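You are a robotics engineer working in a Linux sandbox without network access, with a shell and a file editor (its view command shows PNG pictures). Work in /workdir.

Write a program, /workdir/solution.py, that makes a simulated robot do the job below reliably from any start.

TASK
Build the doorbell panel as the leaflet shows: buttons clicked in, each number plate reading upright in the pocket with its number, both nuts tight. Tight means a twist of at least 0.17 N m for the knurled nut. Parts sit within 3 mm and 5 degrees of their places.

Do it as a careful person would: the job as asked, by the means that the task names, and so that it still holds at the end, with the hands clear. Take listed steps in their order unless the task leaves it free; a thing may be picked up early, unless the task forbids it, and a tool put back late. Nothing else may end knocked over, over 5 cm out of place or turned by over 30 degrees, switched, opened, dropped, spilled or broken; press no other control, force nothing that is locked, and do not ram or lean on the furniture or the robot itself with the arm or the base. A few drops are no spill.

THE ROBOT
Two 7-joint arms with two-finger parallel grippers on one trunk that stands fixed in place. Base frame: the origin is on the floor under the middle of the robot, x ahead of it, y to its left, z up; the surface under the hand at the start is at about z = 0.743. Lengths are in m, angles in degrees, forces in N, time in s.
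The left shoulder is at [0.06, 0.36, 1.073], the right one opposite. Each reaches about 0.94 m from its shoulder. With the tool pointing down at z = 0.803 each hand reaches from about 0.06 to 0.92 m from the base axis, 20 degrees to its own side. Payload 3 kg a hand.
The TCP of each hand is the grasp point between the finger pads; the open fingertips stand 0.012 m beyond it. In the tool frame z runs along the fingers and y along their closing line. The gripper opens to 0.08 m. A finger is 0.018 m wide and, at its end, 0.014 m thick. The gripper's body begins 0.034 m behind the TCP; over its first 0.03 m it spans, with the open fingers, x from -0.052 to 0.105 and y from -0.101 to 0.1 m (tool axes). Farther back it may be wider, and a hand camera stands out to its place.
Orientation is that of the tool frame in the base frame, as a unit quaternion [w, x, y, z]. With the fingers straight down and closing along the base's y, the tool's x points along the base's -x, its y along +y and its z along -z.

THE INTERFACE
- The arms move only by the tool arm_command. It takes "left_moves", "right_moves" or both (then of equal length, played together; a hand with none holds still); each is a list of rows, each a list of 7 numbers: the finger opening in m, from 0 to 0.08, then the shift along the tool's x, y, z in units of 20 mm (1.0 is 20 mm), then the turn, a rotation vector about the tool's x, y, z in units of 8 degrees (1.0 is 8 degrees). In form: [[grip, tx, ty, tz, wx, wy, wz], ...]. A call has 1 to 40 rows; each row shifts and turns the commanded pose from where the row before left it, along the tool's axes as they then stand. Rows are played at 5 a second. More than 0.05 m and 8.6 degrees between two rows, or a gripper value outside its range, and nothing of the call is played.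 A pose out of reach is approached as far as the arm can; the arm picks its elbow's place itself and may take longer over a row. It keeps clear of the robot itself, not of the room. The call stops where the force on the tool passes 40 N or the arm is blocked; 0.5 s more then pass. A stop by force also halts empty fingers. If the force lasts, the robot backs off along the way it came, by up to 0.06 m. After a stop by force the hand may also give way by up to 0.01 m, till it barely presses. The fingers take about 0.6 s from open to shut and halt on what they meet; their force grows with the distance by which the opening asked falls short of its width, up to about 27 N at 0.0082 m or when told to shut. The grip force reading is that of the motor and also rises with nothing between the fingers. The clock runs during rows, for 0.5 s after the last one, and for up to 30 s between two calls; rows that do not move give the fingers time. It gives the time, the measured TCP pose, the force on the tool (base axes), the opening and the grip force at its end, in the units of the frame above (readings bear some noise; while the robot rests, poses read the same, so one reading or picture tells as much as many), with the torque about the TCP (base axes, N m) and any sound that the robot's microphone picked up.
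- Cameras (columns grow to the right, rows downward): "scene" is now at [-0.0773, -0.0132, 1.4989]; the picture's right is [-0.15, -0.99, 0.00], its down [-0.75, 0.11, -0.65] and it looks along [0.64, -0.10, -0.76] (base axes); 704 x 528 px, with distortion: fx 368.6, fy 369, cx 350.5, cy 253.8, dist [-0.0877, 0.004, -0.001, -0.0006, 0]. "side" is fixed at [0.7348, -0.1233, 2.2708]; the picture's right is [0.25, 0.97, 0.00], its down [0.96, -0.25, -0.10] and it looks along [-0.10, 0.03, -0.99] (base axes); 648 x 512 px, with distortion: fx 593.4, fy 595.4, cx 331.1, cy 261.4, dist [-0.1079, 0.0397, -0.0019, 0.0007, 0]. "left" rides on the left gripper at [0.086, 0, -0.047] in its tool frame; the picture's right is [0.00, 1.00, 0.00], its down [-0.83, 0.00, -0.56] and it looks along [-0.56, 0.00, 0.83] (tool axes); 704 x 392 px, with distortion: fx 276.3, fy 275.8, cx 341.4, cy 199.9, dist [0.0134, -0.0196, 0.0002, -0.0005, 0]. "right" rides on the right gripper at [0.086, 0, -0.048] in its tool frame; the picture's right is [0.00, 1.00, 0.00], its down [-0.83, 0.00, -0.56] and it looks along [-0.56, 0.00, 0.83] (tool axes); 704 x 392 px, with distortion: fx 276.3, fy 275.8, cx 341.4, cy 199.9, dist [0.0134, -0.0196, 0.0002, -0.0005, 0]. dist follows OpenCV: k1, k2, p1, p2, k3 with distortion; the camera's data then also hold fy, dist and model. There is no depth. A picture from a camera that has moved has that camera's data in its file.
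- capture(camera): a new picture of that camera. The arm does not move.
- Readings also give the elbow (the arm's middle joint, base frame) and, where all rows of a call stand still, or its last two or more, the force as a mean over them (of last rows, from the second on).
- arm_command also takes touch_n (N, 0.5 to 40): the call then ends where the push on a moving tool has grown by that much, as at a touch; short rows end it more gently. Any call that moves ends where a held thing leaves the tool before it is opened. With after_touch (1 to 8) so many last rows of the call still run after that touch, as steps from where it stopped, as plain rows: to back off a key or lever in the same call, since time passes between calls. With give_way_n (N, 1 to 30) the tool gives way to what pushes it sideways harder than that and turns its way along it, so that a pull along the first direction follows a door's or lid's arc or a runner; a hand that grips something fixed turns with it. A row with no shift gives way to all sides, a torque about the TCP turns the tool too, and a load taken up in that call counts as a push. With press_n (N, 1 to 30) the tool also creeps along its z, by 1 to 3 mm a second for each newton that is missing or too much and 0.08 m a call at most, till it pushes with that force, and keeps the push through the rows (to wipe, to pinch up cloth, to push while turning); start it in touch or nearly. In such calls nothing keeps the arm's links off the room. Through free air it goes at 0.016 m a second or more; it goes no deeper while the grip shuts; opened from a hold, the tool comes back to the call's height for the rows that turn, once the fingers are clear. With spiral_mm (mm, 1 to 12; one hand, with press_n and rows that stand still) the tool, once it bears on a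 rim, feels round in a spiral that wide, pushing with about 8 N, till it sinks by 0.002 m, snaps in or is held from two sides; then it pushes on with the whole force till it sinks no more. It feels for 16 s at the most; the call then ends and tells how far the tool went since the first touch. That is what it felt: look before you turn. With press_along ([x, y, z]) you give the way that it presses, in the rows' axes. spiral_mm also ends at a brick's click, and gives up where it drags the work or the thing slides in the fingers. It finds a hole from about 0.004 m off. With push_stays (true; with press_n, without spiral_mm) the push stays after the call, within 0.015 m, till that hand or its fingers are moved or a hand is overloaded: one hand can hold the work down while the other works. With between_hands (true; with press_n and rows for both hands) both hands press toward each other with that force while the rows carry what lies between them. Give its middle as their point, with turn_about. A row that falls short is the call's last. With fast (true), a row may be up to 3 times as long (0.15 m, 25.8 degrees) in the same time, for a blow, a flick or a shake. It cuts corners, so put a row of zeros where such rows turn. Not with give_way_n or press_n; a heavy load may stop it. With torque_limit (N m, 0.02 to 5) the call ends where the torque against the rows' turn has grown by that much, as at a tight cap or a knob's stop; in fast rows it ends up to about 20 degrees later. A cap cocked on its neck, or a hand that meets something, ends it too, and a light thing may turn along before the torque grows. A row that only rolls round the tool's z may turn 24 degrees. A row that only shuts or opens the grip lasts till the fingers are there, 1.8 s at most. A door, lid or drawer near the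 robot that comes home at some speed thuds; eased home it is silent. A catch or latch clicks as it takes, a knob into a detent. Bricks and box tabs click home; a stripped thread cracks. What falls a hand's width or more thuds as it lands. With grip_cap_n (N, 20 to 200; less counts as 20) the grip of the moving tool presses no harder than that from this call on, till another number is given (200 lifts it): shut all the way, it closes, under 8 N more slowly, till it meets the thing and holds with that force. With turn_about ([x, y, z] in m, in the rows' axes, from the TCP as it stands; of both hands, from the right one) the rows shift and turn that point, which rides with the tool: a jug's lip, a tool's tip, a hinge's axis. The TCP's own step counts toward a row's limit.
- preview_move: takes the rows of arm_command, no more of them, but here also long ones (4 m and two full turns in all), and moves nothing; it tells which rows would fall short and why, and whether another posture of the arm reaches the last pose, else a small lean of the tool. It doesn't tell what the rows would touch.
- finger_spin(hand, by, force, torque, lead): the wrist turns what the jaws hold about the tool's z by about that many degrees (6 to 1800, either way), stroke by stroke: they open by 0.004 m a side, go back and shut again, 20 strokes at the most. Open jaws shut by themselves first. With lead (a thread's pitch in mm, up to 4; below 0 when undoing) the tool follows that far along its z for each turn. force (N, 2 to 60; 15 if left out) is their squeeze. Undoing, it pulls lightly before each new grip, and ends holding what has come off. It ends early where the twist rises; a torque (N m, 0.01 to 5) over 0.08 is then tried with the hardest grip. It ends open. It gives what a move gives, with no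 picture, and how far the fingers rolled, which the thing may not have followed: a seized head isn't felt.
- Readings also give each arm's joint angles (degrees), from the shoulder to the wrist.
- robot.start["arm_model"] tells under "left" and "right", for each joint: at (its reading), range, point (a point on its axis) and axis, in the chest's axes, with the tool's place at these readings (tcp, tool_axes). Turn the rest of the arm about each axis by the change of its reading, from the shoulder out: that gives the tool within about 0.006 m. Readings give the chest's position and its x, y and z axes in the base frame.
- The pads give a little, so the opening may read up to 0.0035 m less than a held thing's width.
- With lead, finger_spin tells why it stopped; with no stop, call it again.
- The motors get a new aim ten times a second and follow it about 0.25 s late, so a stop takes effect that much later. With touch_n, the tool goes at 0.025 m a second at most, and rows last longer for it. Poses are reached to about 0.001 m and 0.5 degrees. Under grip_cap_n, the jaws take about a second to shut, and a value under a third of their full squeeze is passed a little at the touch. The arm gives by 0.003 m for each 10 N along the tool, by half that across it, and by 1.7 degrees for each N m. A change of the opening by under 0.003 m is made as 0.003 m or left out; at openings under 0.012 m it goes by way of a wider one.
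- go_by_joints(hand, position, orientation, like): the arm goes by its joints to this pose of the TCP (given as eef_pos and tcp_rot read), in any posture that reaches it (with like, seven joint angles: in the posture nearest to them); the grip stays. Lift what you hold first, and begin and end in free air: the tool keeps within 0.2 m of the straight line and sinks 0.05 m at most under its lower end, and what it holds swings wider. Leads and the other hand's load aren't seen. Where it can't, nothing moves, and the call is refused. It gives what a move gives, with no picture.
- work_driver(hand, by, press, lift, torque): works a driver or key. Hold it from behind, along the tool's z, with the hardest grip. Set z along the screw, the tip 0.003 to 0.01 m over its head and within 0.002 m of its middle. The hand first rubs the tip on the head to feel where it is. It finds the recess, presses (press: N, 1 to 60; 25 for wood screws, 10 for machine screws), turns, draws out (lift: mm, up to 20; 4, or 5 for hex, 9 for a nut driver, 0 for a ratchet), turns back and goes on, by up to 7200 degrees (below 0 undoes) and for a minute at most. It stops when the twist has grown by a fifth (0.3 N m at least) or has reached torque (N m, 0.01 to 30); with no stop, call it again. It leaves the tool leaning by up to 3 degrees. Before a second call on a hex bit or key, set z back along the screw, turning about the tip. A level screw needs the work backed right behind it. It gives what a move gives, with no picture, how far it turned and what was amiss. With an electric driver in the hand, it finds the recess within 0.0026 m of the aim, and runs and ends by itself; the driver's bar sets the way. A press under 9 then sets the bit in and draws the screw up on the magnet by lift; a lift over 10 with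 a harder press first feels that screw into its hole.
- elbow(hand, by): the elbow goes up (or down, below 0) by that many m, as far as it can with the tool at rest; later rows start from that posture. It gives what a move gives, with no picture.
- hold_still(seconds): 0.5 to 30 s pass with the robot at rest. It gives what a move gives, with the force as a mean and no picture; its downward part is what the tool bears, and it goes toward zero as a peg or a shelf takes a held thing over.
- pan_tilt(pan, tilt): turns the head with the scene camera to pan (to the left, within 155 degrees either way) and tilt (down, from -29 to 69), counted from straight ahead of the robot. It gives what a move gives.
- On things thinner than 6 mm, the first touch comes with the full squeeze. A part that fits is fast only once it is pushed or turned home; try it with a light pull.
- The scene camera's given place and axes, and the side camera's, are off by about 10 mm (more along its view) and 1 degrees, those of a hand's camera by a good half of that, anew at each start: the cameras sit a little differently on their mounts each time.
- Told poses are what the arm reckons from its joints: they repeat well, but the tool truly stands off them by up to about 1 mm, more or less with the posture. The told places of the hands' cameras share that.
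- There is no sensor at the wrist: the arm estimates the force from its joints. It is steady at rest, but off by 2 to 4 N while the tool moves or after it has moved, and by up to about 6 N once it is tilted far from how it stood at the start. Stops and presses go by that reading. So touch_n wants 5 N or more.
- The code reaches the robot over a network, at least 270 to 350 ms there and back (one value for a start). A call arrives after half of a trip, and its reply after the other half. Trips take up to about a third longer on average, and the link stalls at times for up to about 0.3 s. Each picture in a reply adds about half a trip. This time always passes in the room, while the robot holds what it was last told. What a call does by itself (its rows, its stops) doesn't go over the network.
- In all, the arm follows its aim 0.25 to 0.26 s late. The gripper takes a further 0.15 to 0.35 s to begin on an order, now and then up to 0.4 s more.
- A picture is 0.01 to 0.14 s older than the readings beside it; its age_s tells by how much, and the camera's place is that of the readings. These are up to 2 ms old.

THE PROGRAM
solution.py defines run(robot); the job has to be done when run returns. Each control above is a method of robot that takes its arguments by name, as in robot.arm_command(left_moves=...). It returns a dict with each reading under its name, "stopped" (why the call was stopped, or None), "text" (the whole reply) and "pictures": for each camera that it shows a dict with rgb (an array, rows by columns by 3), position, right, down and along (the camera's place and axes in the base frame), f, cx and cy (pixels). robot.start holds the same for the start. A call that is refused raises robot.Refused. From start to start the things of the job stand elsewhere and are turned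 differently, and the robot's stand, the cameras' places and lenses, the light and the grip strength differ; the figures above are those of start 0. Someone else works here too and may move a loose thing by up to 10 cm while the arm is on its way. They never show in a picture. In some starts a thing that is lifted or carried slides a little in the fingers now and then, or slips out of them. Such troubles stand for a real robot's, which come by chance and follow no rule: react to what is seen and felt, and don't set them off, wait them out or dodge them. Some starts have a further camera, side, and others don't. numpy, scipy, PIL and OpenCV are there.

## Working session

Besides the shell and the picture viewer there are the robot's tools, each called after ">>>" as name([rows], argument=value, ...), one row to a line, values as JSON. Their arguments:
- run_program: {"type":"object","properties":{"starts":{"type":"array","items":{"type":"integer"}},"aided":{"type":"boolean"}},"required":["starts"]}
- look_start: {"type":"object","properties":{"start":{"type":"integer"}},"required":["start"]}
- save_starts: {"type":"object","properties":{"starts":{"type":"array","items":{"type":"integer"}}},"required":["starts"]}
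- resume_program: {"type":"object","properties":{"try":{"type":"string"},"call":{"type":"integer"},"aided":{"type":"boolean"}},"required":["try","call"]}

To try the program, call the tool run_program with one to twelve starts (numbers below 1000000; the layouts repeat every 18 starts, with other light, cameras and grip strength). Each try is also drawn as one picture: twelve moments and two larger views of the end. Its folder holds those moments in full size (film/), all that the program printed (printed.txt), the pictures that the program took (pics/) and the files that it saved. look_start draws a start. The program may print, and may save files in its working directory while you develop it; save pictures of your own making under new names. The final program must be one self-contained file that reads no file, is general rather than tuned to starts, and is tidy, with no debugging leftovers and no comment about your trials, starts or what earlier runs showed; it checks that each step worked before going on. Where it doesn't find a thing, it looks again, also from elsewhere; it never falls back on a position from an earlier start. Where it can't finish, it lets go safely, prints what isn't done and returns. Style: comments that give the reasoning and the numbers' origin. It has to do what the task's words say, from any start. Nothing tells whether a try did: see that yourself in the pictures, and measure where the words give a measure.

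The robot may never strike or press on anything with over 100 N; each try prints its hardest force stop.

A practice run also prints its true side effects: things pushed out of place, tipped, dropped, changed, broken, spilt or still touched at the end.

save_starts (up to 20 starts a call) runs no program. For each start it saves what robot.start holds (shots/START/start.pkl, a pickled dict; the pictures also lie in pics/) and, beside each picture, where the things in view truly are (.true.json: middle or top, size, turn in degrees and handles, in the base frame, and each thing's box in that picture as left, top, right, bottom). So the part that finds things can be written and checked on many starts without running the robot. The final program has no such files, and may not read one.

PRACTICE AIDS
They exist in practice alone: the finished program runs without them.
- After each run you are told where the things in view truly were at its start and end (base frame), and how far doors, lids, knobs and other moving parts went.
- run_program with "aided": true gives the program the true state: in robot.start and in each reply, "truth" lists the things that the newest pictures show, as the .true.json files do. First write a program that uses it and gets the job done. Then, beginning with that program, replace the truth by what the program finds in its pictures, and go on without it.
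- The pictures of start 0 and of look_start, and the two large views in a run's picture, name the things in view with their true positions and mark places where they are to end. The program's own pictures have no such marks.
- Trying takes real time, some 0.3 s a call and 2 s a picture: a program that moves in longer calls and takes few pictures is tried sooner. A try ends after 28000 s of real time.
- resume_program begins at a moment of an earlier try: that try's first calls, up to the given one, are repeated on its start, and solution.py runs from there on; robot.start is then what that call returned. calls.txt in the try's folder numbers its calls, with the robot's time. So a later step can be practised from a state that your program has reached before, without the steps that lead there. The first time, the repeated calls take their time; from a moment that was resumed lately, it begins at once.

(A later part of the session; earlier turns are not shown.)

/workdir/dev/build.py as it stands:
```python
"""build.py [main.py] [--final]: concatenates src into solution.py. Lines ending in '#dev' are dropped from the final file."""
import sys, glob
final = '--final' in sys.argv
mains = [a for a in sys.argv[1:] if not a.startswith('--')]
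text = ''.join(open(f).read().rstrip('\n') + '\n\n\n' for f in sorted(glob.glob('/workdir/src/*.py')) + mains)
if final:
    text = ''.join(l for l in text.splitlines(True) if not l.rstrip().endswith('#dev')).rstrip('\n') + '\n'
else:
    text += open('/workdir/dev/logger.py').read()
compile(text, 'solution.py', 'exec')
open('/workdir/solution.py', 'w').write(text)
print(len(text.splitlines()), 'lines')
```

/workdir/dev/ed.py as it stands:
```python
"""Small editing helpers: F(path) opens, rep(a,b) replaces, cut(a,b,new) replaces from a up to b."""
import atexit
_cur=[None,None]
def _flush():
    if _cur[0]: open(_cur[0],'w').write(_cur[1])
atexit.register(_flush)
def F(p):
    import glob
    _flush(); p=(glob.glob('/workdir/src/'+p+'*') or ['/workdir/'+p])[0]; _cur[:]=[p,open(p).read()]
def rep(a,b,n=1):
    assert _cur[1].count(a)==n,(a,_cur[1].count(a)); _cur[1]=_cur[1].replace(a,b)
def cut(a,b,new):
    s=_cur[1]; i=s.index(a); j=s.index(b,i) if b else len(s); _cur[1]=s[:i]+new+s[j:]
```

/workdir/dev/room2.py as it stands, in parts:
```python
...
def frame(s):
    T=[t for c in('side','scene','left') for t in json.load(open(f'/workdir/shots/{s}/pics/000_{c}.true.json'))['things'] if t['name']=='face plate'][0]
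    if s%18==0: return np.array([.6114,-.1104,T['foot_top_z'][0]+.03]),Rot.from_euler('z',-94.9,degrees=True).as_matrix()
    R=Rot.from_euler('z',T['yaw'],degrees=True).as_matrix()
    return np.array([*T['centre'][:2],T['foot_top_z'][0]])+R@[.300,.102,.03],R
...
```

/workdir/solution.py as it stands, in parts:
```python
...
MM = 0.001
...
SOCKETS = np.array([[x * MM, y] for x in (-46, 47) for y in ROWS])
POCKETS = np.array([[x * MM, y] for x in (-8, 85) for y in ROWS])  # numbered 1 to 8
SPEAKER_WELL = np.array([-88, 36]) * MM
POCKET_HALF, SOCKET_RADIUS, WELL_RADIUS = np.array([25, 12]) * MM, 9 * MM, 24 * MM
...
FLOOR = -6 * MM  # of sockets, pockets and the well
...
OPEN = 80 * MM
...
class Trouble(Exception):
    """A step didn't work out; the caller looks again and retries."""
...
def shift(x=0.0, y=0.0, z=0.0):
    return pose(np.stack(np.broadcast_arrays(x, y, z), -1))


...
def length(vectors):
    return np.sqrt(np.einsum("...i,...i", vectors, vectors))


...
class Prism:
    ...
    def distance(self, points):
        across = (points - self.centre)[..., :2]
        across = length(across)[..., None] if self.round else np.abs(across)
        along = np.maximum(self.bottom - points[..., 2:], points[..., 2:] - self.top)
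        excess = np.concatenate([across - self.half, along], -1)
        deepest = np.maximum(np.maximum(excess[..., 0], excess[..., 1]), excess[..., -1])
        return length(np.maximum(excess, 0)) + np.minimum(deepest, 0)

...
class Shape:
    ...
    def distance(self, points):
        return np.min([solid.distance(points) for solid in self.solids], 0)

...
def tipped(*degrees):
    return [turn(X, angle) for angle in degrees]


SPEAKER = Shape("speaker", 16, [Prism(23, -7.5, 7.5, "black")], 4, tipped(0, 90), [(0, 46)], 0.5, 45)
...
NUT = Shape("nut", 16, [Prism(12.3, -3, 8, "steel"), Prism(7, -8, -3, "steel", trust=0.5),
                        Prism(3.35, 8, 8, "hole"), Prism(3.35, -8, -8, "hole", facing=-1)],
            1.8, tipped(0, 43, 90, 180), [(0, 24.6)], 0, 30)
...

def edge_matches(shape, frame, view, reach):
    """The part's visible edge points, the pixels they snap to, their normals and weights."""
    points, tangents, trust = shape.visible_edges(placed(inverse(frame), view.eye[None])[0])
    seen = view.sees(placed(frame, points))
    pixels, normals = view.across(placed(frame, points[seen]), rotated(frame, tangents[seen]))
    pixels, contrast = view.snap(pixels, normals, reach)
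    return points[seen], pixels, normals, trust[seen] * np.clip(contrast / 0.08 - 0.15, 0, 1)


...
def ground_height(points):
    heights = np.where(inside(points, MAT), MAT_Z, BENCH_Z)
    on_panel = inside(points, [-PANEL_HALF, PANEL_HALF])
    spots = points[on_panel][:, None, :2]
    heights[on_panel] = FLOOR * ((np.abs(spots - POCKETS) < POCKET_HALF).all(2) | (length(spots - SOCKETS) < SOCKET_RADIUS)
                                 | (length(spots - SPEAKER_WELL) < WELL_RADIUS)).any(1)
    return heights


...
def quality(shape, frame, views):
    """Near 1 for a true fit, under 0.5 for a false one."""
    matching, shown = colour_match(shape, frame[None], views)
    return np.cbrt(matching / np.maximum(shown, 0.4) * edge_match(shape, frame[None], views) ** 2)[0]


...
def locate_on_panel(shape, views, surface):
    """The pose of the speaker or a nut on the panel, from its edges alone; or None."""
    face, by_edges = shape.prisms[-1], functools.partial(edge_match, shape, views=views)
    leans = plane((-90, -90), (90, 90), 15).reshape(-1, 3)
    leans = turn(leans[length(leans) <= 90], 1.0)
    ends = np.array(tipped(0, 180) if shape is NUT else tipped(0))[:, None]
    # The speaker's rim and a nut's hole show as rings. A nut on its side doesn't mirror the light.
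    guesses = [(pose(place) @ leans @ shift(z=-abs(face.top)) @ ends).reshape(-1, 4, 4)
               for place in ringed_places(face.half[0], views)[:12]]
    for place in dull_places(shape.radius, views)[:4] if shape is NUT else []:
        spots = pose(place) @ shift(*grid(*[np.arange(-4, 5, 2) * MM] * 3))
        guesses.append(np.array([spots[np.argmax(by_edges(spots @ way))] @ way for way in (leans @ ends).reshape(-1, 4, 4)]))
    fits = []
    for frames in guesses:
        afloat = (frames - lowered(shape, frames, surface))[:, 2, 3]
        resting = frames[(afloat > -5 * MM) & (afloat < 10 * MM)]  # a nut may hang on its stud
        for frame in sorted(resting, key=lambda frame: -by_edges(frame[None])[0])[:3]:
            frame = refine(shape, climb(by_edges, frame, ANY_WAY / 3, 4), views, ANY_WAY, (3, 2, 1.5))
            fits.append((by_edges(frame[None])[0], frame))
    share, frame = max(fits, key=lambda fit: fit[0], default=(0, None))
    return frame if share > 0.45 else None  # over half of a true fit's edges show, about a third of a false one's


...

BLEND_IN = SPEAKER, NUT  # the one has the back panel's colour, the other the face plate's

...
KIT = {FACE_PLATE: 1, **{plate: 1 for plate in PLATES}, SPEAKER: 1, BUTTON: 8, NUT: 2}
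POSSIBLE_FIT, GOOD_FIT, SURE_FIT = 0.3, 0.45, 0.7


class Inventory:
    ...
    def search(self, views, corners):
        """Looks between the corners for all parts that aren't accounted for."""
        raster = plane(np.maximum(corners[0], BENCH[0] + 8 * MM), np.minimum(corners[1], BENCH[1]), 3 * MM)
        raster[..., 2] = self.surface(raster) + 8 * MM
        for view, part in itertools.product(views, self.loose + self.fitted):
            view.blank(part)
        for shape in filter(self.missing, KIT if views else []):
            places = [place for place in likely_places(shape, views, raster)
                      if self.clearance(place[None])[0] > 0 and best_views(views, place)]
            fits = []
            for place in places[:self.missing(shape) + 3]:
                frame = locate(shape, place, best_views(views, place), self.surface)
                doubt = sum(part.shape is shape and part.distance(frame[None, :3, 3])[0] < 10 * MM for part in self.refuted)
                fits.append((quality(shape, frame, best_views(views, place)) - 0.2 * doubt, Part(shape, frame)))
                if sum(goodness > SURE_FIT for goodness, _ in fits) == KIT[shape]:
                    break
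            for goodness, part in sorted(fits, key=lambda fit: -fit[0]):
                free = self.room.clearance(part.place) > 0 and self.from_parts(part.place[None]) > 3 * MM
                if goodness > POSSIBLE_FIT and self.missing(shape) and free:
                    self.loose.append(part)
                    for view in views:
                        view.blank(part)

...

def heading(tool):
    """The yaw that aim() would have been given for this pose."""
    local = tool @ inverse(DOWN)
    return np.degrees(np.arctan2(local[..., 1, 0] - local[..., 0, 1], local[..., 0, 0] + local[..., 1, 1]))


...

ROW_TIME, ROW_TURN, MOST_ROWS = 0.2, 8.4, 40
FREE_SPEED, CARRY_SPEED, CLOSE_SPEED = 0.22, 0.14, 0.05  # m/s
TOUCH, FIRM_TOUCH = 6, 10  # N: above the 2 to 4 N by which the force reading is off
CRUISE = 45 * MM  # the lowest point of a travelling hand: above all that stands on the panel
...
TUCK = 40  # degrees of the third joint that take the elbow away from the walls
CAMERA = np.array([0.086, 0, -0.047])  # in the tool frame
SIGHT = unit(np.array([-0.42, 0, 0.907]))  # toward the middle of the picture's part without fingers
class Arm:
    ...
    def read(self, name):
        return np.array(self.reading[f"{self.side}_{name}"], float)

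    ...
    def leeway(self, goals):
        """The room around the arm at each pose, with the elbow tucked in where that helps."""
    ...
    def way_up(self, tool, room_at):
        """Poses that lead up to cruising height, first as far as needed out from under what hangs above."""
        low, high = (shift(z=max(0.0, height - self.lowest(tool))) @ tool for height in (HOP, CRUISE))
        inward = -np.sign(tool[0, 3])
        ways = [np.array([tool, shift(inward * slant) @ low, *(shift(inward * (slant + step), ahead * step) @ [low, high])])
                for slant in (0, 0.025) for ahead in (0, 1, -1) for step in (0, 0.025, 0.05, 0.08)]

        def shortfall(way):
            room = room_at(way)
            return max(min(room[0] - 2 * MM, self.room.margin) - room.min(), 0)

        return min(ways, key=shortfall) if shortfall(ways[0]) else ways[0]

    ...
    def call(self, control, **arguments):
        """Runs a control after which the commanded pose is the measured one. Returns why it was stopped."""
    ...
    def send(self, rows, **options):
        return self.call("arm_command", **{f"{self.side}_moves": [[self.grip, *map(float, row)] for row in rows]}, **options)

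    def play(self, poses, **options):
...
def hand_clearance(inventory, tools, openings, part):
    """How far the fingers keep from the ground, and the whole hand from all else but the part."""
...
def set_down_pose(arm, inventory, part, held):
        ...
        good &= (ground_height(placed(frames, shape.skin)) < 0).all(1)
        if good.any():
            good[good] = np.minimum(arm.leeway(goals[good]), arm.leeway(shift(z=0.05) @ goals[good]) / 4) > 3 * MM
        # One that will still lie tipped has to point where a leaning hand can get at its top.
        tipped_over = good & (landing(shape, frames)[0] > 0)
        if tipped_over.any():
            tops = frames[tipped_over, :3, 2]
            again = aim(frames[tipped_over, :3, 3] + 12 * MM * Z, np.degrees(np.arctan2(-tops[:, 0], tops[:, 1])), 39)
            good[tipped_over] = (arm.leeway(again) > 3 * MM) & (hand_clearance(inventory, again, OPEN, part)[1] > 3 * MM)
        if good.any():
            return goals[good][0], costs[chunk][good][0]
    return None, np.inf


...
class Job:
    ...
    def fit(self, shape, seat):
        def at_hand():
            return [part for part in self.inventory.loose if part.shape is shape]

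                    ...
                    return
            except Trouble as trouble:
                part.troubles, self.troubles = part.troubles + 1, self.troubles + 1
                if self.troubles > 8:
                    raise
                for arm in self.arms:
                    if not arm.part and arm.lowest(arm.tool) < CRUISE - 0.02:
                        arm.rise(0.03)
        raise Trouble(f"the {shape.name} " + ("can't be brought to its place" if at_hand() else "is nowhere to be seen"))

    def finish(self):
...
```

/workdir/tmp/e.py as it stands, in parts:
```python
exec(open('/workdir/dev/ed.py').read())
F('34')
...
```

```bash
cd /workdir && sed -n 60,170p src/10_geometry.py; cat src/20_view.py src/22_colour.py src/25_calibration.py
```

```text
# ======================================================================================
# Poses: 4 x 4 matrices, singly or stacked
# ======================================================================================

def pose(place=(0, 0, 0), axes=np.eye(3)):
    place, axes = np.asarray(place, float), np.asarray(axes, float)
    result = np.zeros(np.broadcast_shapes(place.shape[:-1], axes.shape[:-2]) + (4, 4))
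    result[..., :3, :3], result[..., :3, 3], result[..., 3, 3] = axes, place, 1
    return result


def shift(x=0.0, y=0.0, z=0.0):
    return pose(np.stack(np.broadcast_arrays(x, y, z), -1))


def turn(axis, degrees):
    vector = np.radians(degrees)[..., None] * np.asarray(axis, float)
    matrix = Rotation.from_rotvec(vector.reshape(-1, 3)).as_matrix()
    return pose(axes=matrix.reshape(vector.shape + (3,)))


def inverse(frame):
    axes = np.swapaxes(frame[..., :3, :3], -1, -2)
    return pose(-(axes @ frame[..., :3, 3:])[..., 0], axes)


def rotated(frame, vectors):
    return np.asarray(vectors) @ np.swapaxes(frame[..., :3, :3], -1, -2)


def placed(frame, points):
    """Points (n x 3) given in the frame, in the frame's parent."""
    return rotated(frame, points) + frame[..., None, :3, 3]


def rotation_vector(frame):
    """In radians."""
    matrix = frame[..., :3, :3]
    return Rotation.from_matrix(matrix.reshape(-1, 3, 3)).as_rotvec().reshape(matrix.shape[:-1])


def difference(start, end):
    """Shift and rotation vector (radians), both in the parent's axes, from start to end."""
    return np.concatenate([end[..., :3, 3] - start[..., :3, 3],
                           rotation_vector(end @ inverse(start))], -1)


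def nudged(frame, step):
    """The frame shifted and turned about its own origin: the reverse of difference()."""
    spin = turn(step[..., 3:], np.degrees(1.0))
    return pose(frame[..., :3, 3] + step[..., :3], (spin @ frame)[..., :3, :3])


def length(vectors):
    return np.sqrt(np.einsum("...i,...i", vectors, vectors))


def unit(vectors):
    return vectors / (length(vectors)[..., None] + 1e-12)


def apart(a, b):
    """Distance and angle between two poses."""
    step = difference(a, b)
    return length(step[..., :3]), np.degrees(length(step[..., 3:]))


def angle_between(a, b):
    return np.degrees(np.arccos(np.clip(np.sum(unit(a) * unit(b), -1), -1, 1)))


def wrapped(degrees):
    return (degrees + 180) % 360 - 180


# Fingers straight down, closing along the panel's x, the camera on the reader's side.
DOWN = pose(axes=np.array([-Y, -X, -Z]).T)


def aim(place, yaw=0.0, pitch=0.0, roll=0.0):
    """A tool pose. Pitch turns about the closing line and raises the camera."""
    return pose(place) @ turn(Z, yaw) @ DOWN @ turn(Y, pitch) @ turn(X, roll)


def grid(*values):
    """Every combination of the values, as one flat array for each."""
    return [v.ravel() for v in np.meshgrid(*values, indexing="ij")]


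def inside(points, corners, margin=0.0):
    x, y = points[..., 0], points[..., 1]
    return ((x >= corners[0][0] - margin) & (x <= corners[1][0] + margin)
            & (y >= corners[0][1] - margin) & (y <= corners[1][1] + margin))


def box_distance(points, low, high):
    """Signed distance from a box that is aligned with the axes."""
    excess = np.maximum(np.asarray(low) - points, points - np.asarray(high))
    deepest = np.maximum(np.maximum(excess[..., 0], excess[..., 1]), excess[..., 2])
    return length(np.maximum(excess, 0)) + np.minimum(deepest, 0)


def box_corners(low, high):
    return np.array(list(itertools.product(*zip(low, high))))


# ======================================================================================
# Pictures
# ======================================================================================

def sample(image, pixels, interpolation=cv2.INTER_LINEAR):
    """The image's values at an array of pixel positions of any shape."""
    flat = pixels.reshape(-1, 2).astype(np.float32)
    count = len(flat)
    block = np.zeros((count // 1024 + 1, 1024, 2), np.float32)  # remap limits each side
    block.reshape(-1, 2)[:count] = flat
    values = cv2.remap(image, block, None, interpolation, borderMode=cv2.BORDER_CONSTANT)
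    return values.reshape(-1, *image.shape[2:])[:count].reshape(pixels.shape[:-1] + image.shape[2:])


def blurred(image, pixels):
    return cv2.GaussianBlur(image.astype(np.float32), (0, 0), pixels)


def plane(low, high, step, z=0.0):
    """A level raster of points: rows run along y, columns along x."""
    x, y = np.meshgrid(np.arange(low[0], high[0] + step / 2, step),
                       np.arange(low[1], high[1] + step / 2, step))
    return np.stack([x, y, np.full_like(x, z)], -1)


def finger_blocks(gap):
    """Corners (tool frame) of each finger's pad and of the slanted stem behind it."""
    pad = [(0, TIP), (FINGER_THICKNESS, TIP), (0, -7 * MM), (FINGER_THICKNESS, -7 * MM)]
    stem = [(9 * MM, -5 * MM), (16 * MM, -5 * MM), (16 * MM, -24 * MM), (27 * MM, -24 * MM)]
    return [np.array([[x, side * (gap / 2 + y), z] for y, z in outline
                      for x in (-FINGER_HALF_WIDTH, FINGER_HALF_WIDTH)])
            for side in (-1, 1) for outline in (pad, stem)]


class View:
    """One picture and the camera that took it."""

    def __init__(self, picture):
        self.rgb = np.asarray(picture["rgb"], np.uint8)
        axes = np.array([picture["right"], picture["down"], picture["along"]]).T
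        self.told = pose(picture["position"], Rotation.from_matrix(axes).as_matrix())
        self.camera = self.told
        self.focal = np.array([picture["f"], picture.get("fy", picture["f"])])
        self.centre = np.array([picture["cx"], picture["cy"]]) - 0.5  # told from the corner
        self.distortion = np.array(picture.get("dist", np.zeros(5)), float)
        self.told_tool = self.tool = self.gap = self.cast = None  # known for a hand's picture
        self._usable = self._slopes = None

    @property
    def eye(self):
        return self.camera[:3, 3]

    def project(self, points):
        local = (points - self.eye) @ self.camera[:3, :3]
        depth = np.maximum(local[..., 2], 1e-4)
        x, y = local[..., 0] / depth, local[..., 1] / depth
        # The lens model folds back beyond the picture's corners, so it is frozen there.
        r2 = np.minimum(x * x + y * y, 2.6)
        k1, k2, p1, p2, k3 = self.distortion
        gain = 1 + r2 * (k1 + r2 * (k2 + r2 * k3)) + np.clip(2 * (p1 * y + p2 * x), -0.1, 0.1)
        return (np.stack([x * gain + p2 * r2, y * gain + p1 * r2], -1)
                * self.focal + self.centre)

    def rays(self, pixels):
        wanted = (pixels - self.centre) / self.focal
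        flat = cv2.undistortPoints(wanted.reshape(-1, 1, 2), np.eye(3), self.distortion)
        flat = flat.reshape(pixels.shape)
        return unit(rotated(self.camera, np.concatenate([flat, np.ones_like(flat[..., :1])], -1)))

    def on_level(self, rays, z):
        """Where the rays meet the level z."""
        return self.eye + rays * ((z - self.eye[2]) / np.minimum(rays[..., 2], -1e-3))[..., None]

    @property
    def usable(self):
        """Mask of the pixels that show neither the border nor the hand's own fingers."""
        if self._usable is None:
            self._usable = np.zeros(self.rgb.shape[:2], np.uint8)
            self._usable[3:-3, 3:-3] = 1
            if self.tool is not None:
                for block in finger_blocks(self.gap):
                    self.paint(self._usable, placed(self.tool, block), 0, margin=3)
        return self._usable

    def paint(self, mask, points, value, margin=0):
        """Fills the outline of a convex body in a mask."""
        pixels = np.clip(self.project(points), -3000, 3000)
        hull = cv2.convexHull(np.round(pixels).astype(np.int32))
        cv2.fillConvexPoly(mask, hull, value)
        if margin:
            cv2.polylines(mask, [hull], True, value, 2 * margin)

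    def sees(self, points):
        return sample(self.usable, self.project(points), cv2.INTER_NEAREST) > 0

    def colours(self, points):
        return sample(self.rgb, self.project(points)).astype(np.float32)

    def label_map(self):
        return label_pixels(self)

    def labels(self, points):
        return sample(self.label_map, self.project(points), cv2.INTER_NEAREST)

    def blank(self, part):
        """Takes a part's own colours out of the labels. What lies on it in other colours stays."""
        outline = np.zeros_like(self.usable)
        corners = placed(part.frame, part.shape.hull)
        if self.sees(corners).any():
            self.paint(outline, corners, 1, margin=2)
            self.label_map[(outline > 0) & (part.shape.evidence.max(0) > 0)[self.label_map]] = 0

    @property
    def slopes(self):
        """Gradients of log colour across and down (times 10000), which don't depend on the light."""
        if self._slopes is None:
            logs = np.log(blurred(self.rgb, 0.8) + 20)
            self._slopes = [cv2.Sobel(logs, cv2.CV_32F, dx, 1 - dx, scale=1e4 / 8).astype(np.int16)
                            for dx in (1, 0)]
        return self._slopes

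    def across(self, points, tangents):
        """Pixels of points on edges, and the unit normals of those edges in the picture."""
        pixels = self.project(points)
        along = unit(self.project(points + 0.2 * MM * tangents) - pixels)
        return pixels, np.stack([-along[..., 1], along[..., 0]], -1)

    def contrast(self, pixels, normals):
        """The colour gradient along the normals, less what runs across them."""
        gx, gy = (sample(g, pixels) * np.float32(1e-4) for g in self.slopes)
        nx, ny = normals[..., :1].astype(np.float32), normals[..., 1:].astype(np.float32)
        return np.maximum(length(gx * nx + gy * ny) - length(gx * ny - gy * nx), 0)

    def snap(self, pixels, normals, reach):
        """Moves expected edge pixels along their normals onto the nearest strong edge.

        Returns the new pixels and their contrast.
        """
        steps = np.arange(-reach - 0.5, reach + 0.6, 0.5)
        line = pixels[:, None] + steps[:, None] * normals[:, None]
        strength = self.contrast(line, normals[:, None])
        peaks = (strength[:, 1:-1] >= strength[:, :-2]) & (strength[:, 1:-1] > strength[:, 2:])
        strength, steps = strength[:, 1:-1] * peaks, steps[1:-1]
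        best = np.argmax(np.sqrt(strength) * np.exp(-(steps / reach) ** 2), 1)
        # The lens blurs in linear light: only there is the steepest point the true edge.
        near = steps[best][:, None] + np.arange(-2.0, 2.1, 0.25)
        line = pixels[:, None] + near[..., None] * normals[:, None]
        light = sample(self.rgb.astype(np.float32), line, cv2.INTER_CUBIC) ** 2
        slope = length(light[:, 2:] - light[:, :-2])
        weight = np.maximum(slope - 0.7 * slope.max(1, keepdims=True), 0) + 1e-6
        offset = np.sum(weight * near[:, 1:-1], 1) / weight.sum(1)
        return pixels + offset[:, None] * normals, strength[np.arange(len(best)), best]


# ======================================================================================
# Finding the back panel, and calibrating a hand on it
# ======================================================================================

PANEL_RIM = 20 * MM  # of mat around the panel that is part of its template


def panel_template(step):
    """Brightness and greenness of the empty panel, seen from above."""
    points = plane(-PANEL_HALF - PANEL_RIM, PANEL_HALF + PANEL_RIM, step)
    on_mat = ~inside(points, [-PANEL_HALF, PANEL_HALF])
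    bright = 0.45 * on_mat + 0.45 * (length(points[..., :2] - SPEAKER_WELL) < 23 * MM)
    for pocket, socket in zip(POCKETS, SOCKETS):
        for half, gain in (((23 * MM, 11 * MM), 0.4), ((4 * MM, 7 * MM), 0.45)):
            bright += gain * inside(points, [pocket - half, pocket + half])
        bright += 0.5 * (length(points[..., :2] - socket) < 4 * MM)
    return blurred(np.dstack([bright, 0.45 * on_mat]), 1)


def match_panel(view, frame, reach, yaws, step):
    """Best match of the panel's template within reach of the frame's origin: score, pose."""
    template = panel_template(step)
    points = placed(frame, plane((-reach, -reach), (reach, reach), step))
    seen = view.sees(points)
    if not seen.any():
        return 0.0, frame
    logs = np.log(view.colours(points) + 10)
    green = np.clip(2 * logs[..., 1] - logs[..., 0] - logs[..., 2], 0, 0.6)
    picture = np.dstack([logs.mean(2), green])
    blank = np.median(picture[seen], 0)
    picture[~seen] = blank
    middle = (len(picture) - 1) / 2
    best = 0.0, frame
    for yaw in yaws:
        spin = cv2.getRotationMatrix2D((middle, middle), float(yaw), 1)
        level = cv2.warpAffine(picture, spin, picture.shape[:2], borderValue=blank.tolist())
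        scores = cv2.matchTemplate(level, template, cv2.TM_CCOEFF_NORMED)
        # A blank area correlates with anything, so half the template's contrast is asked.
        power = cv2.matchTemplate(level, template, cv2.TM_CCOEFF)
        scores[power < 0.4 * template.var((0, 1)).sum() * template[..., 0].size] = 0
        _, score, _, corner = cv2.minMaxLoc(scores)
        if score > best[0]:
            x, y = (np.array(corner) - middle) * step + PANEL_HALF + PANEL_RIM
            best = score, frame @ turn(Z, yaw) @ shift(x, y)
    return best


def find_digits(view, panel):
    """Numbers and pixels of the centroids of the pockets' digits that the view shows."""
    window = plane((-9 * MM, -10 * MM), (9 * MM, 10 * MM), 0.25 * MM)
    numbers, pixels = [], []
    for number, centre in enumerate(DIGITS):
        for _ in range(4):
            points = placed(panel, centre + window)
            grey = view.colours(points).min(2)
            dark, light = np.percentile(grey, [35, 97])
            ink = np.clip(2 * (grey - dark) / (light - dark + 1e-6) - 0.5, 0, 1) + 1e-9
            centre = centre + np.tensordot(ink, window, 2) / ink.sum()
        cut_off = max(ink[[0, -1]].max(), ink[:, [0, -1]].max()) > 0.3
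        # The pocket's rim hides part of a digit that is seen too much aslant.
        sight = rotated(inverse(panel), view.eye - points[0, 0])
        steep = abs(sight[0]) < 2.5 * sight[2] and abs(sight[1]) < 0.75 * sight[2]
        if light > 1.3 * dark and steep and not cut_off and view.sees(points).all():
            numbers.append(number)
            pixels.append(view.project(placed(panel, centre[None]))[0])
    return numbers, np.reshape(pixels, (-1, 2))


def find_outline(view, panel):
    """Points on the panel's top edges that stand against the mat: points, pixels, normals."""
    share = np.linspace(-0.9, 0.9, 8)
    outward = np.repeat([X, -X, Y, -Y], len(share), 0)
    tangents = np.cross(Z, outward)
    points = (outward + np.tile(share, 4)[:, None] * tangents) * [*PANEL_HALF, 0]
    there = placed(panel, points)
    pixels, normals = view.across(there, rotated(panel, tangents))
    pixels, contrast = view.snap(pixels, normals, 4)
    wall_hidden = np.sum((view.eye - there) * rotated(panel, outward), 1) < -10 * MM
    good = view.sees(there) & wall_hidden & (contrast > 0.04)
    return points[good], pixels[good], normals[good]


# ======================================================================================
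# Telling materials by colour
# ======================================================================================

# A tint is (log red/green, log blue/green), counted from that of grey. It stays the same in
# light and shade. The figures are medians over hand pictures of each material.
MAT_TINT, WOOD_TINT, TAPE_TINT = np.array([[-0.18, -0.13], [0.17, -0.26], [-0.01, 0.04]])
WOOD_LIGHTER = 0.37  # than the mat, in log brightness
# For each colour: the direction of its tint, the spread of that, and the least strength.
# The strength parts green from the mat, orange from the wood, yellow from a blend of the two.
HUES = {"red": (-12, 15, 0.3), "orange": (-50, 17, 0.45), "yellow": (-86, 19, 0.28), "green": (-139, 18, 0.33),
        "teal": (-179, 18, 0.24), "blue": (124, 28, 0.2), "purple": (64, 18, 0.2), "pink": (20, 16, 0.18)}
LABELS = ["unseen", "ground", "mixed", "white", "grey", "black", *HUES]


def evidence(**weights):
    """How much each label speaks for a material (1) or against it (-1)."""
    weights = {"unseen": 0, "ground": -1, "mixed": 0.2, "white": 0, "grey": 0, "black": 0, **weights}
    return np.array([weights.get(label, -0.5) for label in LABELS], np.float32)


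EVIDENCE = {**{colour: evidence(**{colour: 1}) for colour in HUES},
            "brass": evidence(yellow=1, orange=0.5, mixed=0.3, white=-0.3),
            "white": evidence(white=1, grey=0.8, black=0.3, mixed=0.3),
            "black": evidence(black=1, grey=0.7, white=-0.3),
            "steel": evidence(white=1, grey=1, black=1, mixed=1, ground=-0.6),
            "mirror": evidence(white=1, grey=1, black=1, mixed=1, ground=-0.1),
            "hole": evidence(black=1, mixed=0.5, white=-0.5, ground=0),
            "window": evidence(ground=1, white=-1, grey=-0.5)}


def tints(rgb):
    logs = np.log(rgb + np.float32(8))
    return logs[..., ::2] - logs[..., 1:2]


def colour_cast(views):
    """The tint that a camera gives to grey, from the mat around the panel."""
    points = plane(-PANEL_HALF - 0.045, PANEL_HALF + 0.045, 5 * MM, MAT_Z)
    points = points[~inside(points, [-PANEL_HALF, PANEL_HALF], 0.02)]
    return np.median(np.concatenate([tints(view.colours(points[view.sees(points)])) for view in views]), 0) - MAT_TINT


def label_pixels(view):
    """For each pixel, its index into LABELS."""
    smooth = blurred(view.rgb, 0.7)
    tint, bright = tints(smooth) - np.float32(view.cast), np.log(smooth.max(2) + 8)
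    strength, hue = length(tint), np.degrees(np.arctan2(tint[..., 1], tint[..., 0]))
    size = bright.shape[::-1]

    def enlarged(coarse):
        return cv2.resize(coarse.astype(np.float32), size)

    rays = view.rays(plane((1.5, 1.5), np.array(size) - 2.5, 4)[..., :2])
    high, low = view.on_level(rays, MAT_Z), view.on_level(rays, BENCH_Z)
    mat = (enlarged(inside(high, MAT, 10 * MM)) > 0) & (length(tint - MAT_TINT) < 0.08)
    wood = (enlarged(inside(high, MAT, -3 * MM)) < 1) & (length(tint - WOOD_TINT) < 0.11)

    # Brightness counts against that of the mat in the same light; 4.85 is its usual level.
    level, weight = (blurred(each[::4, ::4], 10)
                     for each in (bright * (mat | wood) - WOOD_LIGHTER * wood, mat | wood))
    bright -= enlarged((level + 4.85e-3) / (weight + 1e-3))
    tape = (enlarged(inside(low, TAPE, 4 * MM)) > 0) & (length(tint - TAPE_TINT) < 0.06) & (bright < 0.4)

    labels = np.full(bright.shape, LABELS.index("mixed"), np.uint8)
    for name, least in (("black", -9), ("grey", -0.1), ("white", 0.25)):
        labels[(strength < 0.13) & (bright > least)] = LABELS.index(name)
    for name, (direction, spread, least) in HUES.items():
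        labels[(strength > least) & (np.abs(wrapped(hue - direction)) < spread)] = LABELS.index(name)
    panel = np.any([inside(view.on_level(rays, z), [-PANEL_HALF, PANEL_HALF], MM) for z in (0, MAT_Z / 2, MAT_Z)], 0)
    printed = inside(view.on_level(rays, FLOOR), [POCKETS[3] - (0.025, 0.012), POCKETS[4] + (0.025, 0.012)])
    printed |= length(view.on_level(rays, FLOOR)[..., :2] - SPEAKER_WELL) < 0.025
    panel = (enlarged(panel) > 0) & (strength < 0.18)
    labels[panel & (enlarged(printed) > 0)] = LABELS.index("unseen")  # white there may be print or a part
    labels[mat | wood | tape | (panel & (bright < 0.25))] = LABELS.index("ground")
    return labels * view.usable * (enlarged(inside(low, BENCH, -6 * MM)) > 0.5)
class Sighting:
    """The marks of the panel that one hand picture shows."""

    def __init__(self, view, panel):
        self.view = view
        self.numbers, self.digits = find_digits(view, panel)
        self.rim, self.rim_pixels, self.rim_normals = find_outline(view, panel)

    def misses(self):
        """In pixels, for the camera as the view now has it."""
        digits = self.view.project(DIGITS[self.numbers]) - self.digits
        rim = np.sum((self.view.project(self.rim) - self.rim_pixels) * self.rim_normals, 1)
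        return np.r_[digits.ravel(), 0.5 * rim]


class Calibration:
    """Where the panel stands as one arm reckons, and how its camera sits on the mount."""

    # What each value may be off by: the panel's place and turn (it lies level), and the
    # camera's place and turn (after the robot's description).
    SPREAD = np.r_[[0.05] * 3, np.radians([0.05, 0.05, 10]), [5 * MM, 5 * MM, 10 * MM], np.radians([0.7] * 3)]
    PIXEL_NOISE = 0.4

    def __init__(self, panel):
        self.seed = self.panel = panel
        self.values = np.zeros(len(self.SPREAD))
        self.sightings = []
        self.cast = np.zeros(2)

    def apply(self, view):
        view.camera = inverse(self.panel) @ view.told @ nudged(np.eye(4), self.values[6:])
        view.tool, view.cast = inverse(self.panel) @ view.told_tool, self.cast

    def misses(self, scaled):
        self.values = scaled * self.SPREAD
        self.panel = nudged(self.seed, self.values[:6])
        for sighting in self.sightings:
            self.apply(sighting.view)
        return np.concatenate([scaled] + [each.misses() / self.PIXEL_NOISE for each in self.sightings])

    def solve(self):
        start = self.values / self.SPREAD
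        self.misses(start + least_squares(lambda step: self.misses(start + step), 0 * start, loss="soft_l1").x)

    def add(self, view):
        """Takes in one more picture; tells whether it shows the panel."""
        reach, yaws = (0.2, [0]) if self.sightings else (0.25, np.arange(-9, 9.1, 1.5))
        panel = match_panel(view, np.eye(4), reach, yaws, 2 * MM)[1]
        earlier = self.sightings
        # The second pass finds the marks anew, from where the first one expects them.
        for guess in (panel, np.eye(4)):
            sighting = Sighting(view, guess)
            self.sightings = earlier + [sighting]
            self.solve()
        if len(sighting.numbers) >= 4 and np.median(np.abs(sighting.misses())) < 1:
            self.cast = colour_cast([each.view for each in self.sightings])
            return True
        self.sightings = earlier
        self.solve()
        return False
```

```bash
cd /workdir && cp -r src tmp/src_before_tidy && python3 - <<'E'
exec(open('/workdir/dev/ed.py').read())
F('10')
cut("\n\ndef box_corners", None, "")
F('34')
rep("""    heights[on_panel] = FLOOR * ((np.abs(spots - POCKETS) < POCKET_HALF).all(2) | (length(spots - SOCKETS) < SOCKET_RADIUS)
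                                 | (length(spots - SPEAKER_WELL) < WELL_RADIUS)).any(1)
""", """    sunk = (np.abs(spots - POCKETS) < POCKET_HALF).all(2) | (length(spots - SOCKETS) < SOCKET_RADIUS)
    heights[on_panel] = FLOOR * (sunk | (length(spots - SPEAKER_WELL) < WELL_RADIUS)).any(1)
""")
rep("""    ends = np.array(tipped(0, 180) if shape is NUT else tipped(0))[:, None]
""", """    ends = np.array(tipped(0, 180) if shape is NUT else tipped(0))[:, None]
    ways = (leans @ ends).reshape(-1, 4, 4)
""")
rep("for way in (leans @ ends).reshape(-1, 4, 4)]))", "for way in ways]))")
F('36')
rep("""                doubt = sum(part.shape is shape and part.distance(frame[None, :3, 3])[0] < 10 * MM for part in self.refuted)
""", """                doubt = sum(part.shape is shape and part.distance(frame[None, :3, 3])[0] < 10 * MM
                            for part in self.refuted)
""")
rep("POSSIBLE_FIT, GOOD_FIT, SURE_FIT = 0.3, 0.45, 0.7\n",
    "# Values of quality(): worth a closer look, good enough to grasp, and in need of no further picture.\nPOSSIBLE_FIT, GOOD_FIT, SURE_FIT = 0.3, 0.45, 0.7\n")
rep("""BLEND_IN = SPEAKER""", """# ======================================================================================
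# Keeping track of the parts
# ======================================================================================

BLEND_IN = SPEAKER""")
F('32')
rep("def edge_matches(", """# ======================================================================================
# Finding parts in pictures
# ======================================================================================

def edge_matches(""")
F('45')
rep("""        ways = [np.array([tool, shift(inward * slant) @ low, *(shift(inward * (slant + step), ahead * step) @ [low, high])])
""", """        ways = [np.array([tool, shift(inward * slant) @ low,
                          *(shift(inward * (slant + step), ahead * step) @ [low, high])])
""")
rep("""        return self.call("arm_command", **{f"{self.side}_moves": [[self.grip, *map(float, row)] for row in rows]}, **options)
""", """        options[f"{self.side}_moves"] = [[self.grip, *map(float, row)] for row in rows]
        return self.call("arm_command", **options)
""")
rep("def heading(tool):", """# ======================================================================================
# Moving an arm
# ======================================================================================

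def heading(tool):""")
rep("ROW_TIME, ROW_TURN, MOST_ROWS = 0.2, 8.4, 40\n", "ROW_TIME, ROW_TURN, MOST_ROWS = 0.2, 8.4, 40  # from the interface, with a little to spare in the turn\n")
rep("CLOSE_SPEED = 0.22, 0.14, 0.05  # m/s\n", "CLOSE_SPEED = 0.22, 0.14, 0.05  # m/s; the rows allow 0.25\n")
rep("CAMERA = np.array([0.086, 0, -0.047])  # in the tool frame", "CAMERA = np.array([0.086, 0, -0.047])  # in the tool frame, from the robot's description")
F('50')
rep("""            good[tipped_over] = (arm.leeway(again) > 3 * MM) & (hand_clearance(inventory, again, OPEN, part)[1] > 3 * MM)
""", """            good[tipped_over] = np.minimum(arm.leeway(again), hand_clearance(inventory, again, OPEN, part)[1]) > 3 * MM
""")
F('60')
rep("""        raise Trouble(f"the {shape.name} " + ("can't be brought to its place" if at_hand() else "is nowhere to be seen"))
""", """        reason = "can't be brought to its place" if at_hand() else "is nowhere to be seen"
        raise Trouble(f"the {shape.name} {reason}")
""")
E
python3 dev/build.py --final && awk 'length>120' solution.py; grep -n -i "start\b\|trial\|tries\|\brun\b\|earlier\|debug\|truth" solution.py | grep "#\|\"\"\"" ; OMP_NUM_THREADS=1 python3 dev/t_monte.py 1 1 | tail -3
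```

```text
2309 lines
55:    """A step didn't work out; the caller looks again and retries."""
104:    """Shift and rotation vector (radians), both in the parent's axes, from start to end."""
183:    """A level raster of points: rows run along y, columns along x."""
1260:    """Poses on the straight way from start to goal, which turns by spin about the vertical."""
1269:    """The way from start to goal as one pose for each row."""
1848:THREAD_START = 7 * MM  # a nut slides down its stud till it is this far from its seat
1 [-0.05 -0.46] yaw 7 cpu 32   arms 2, setup events 0
```

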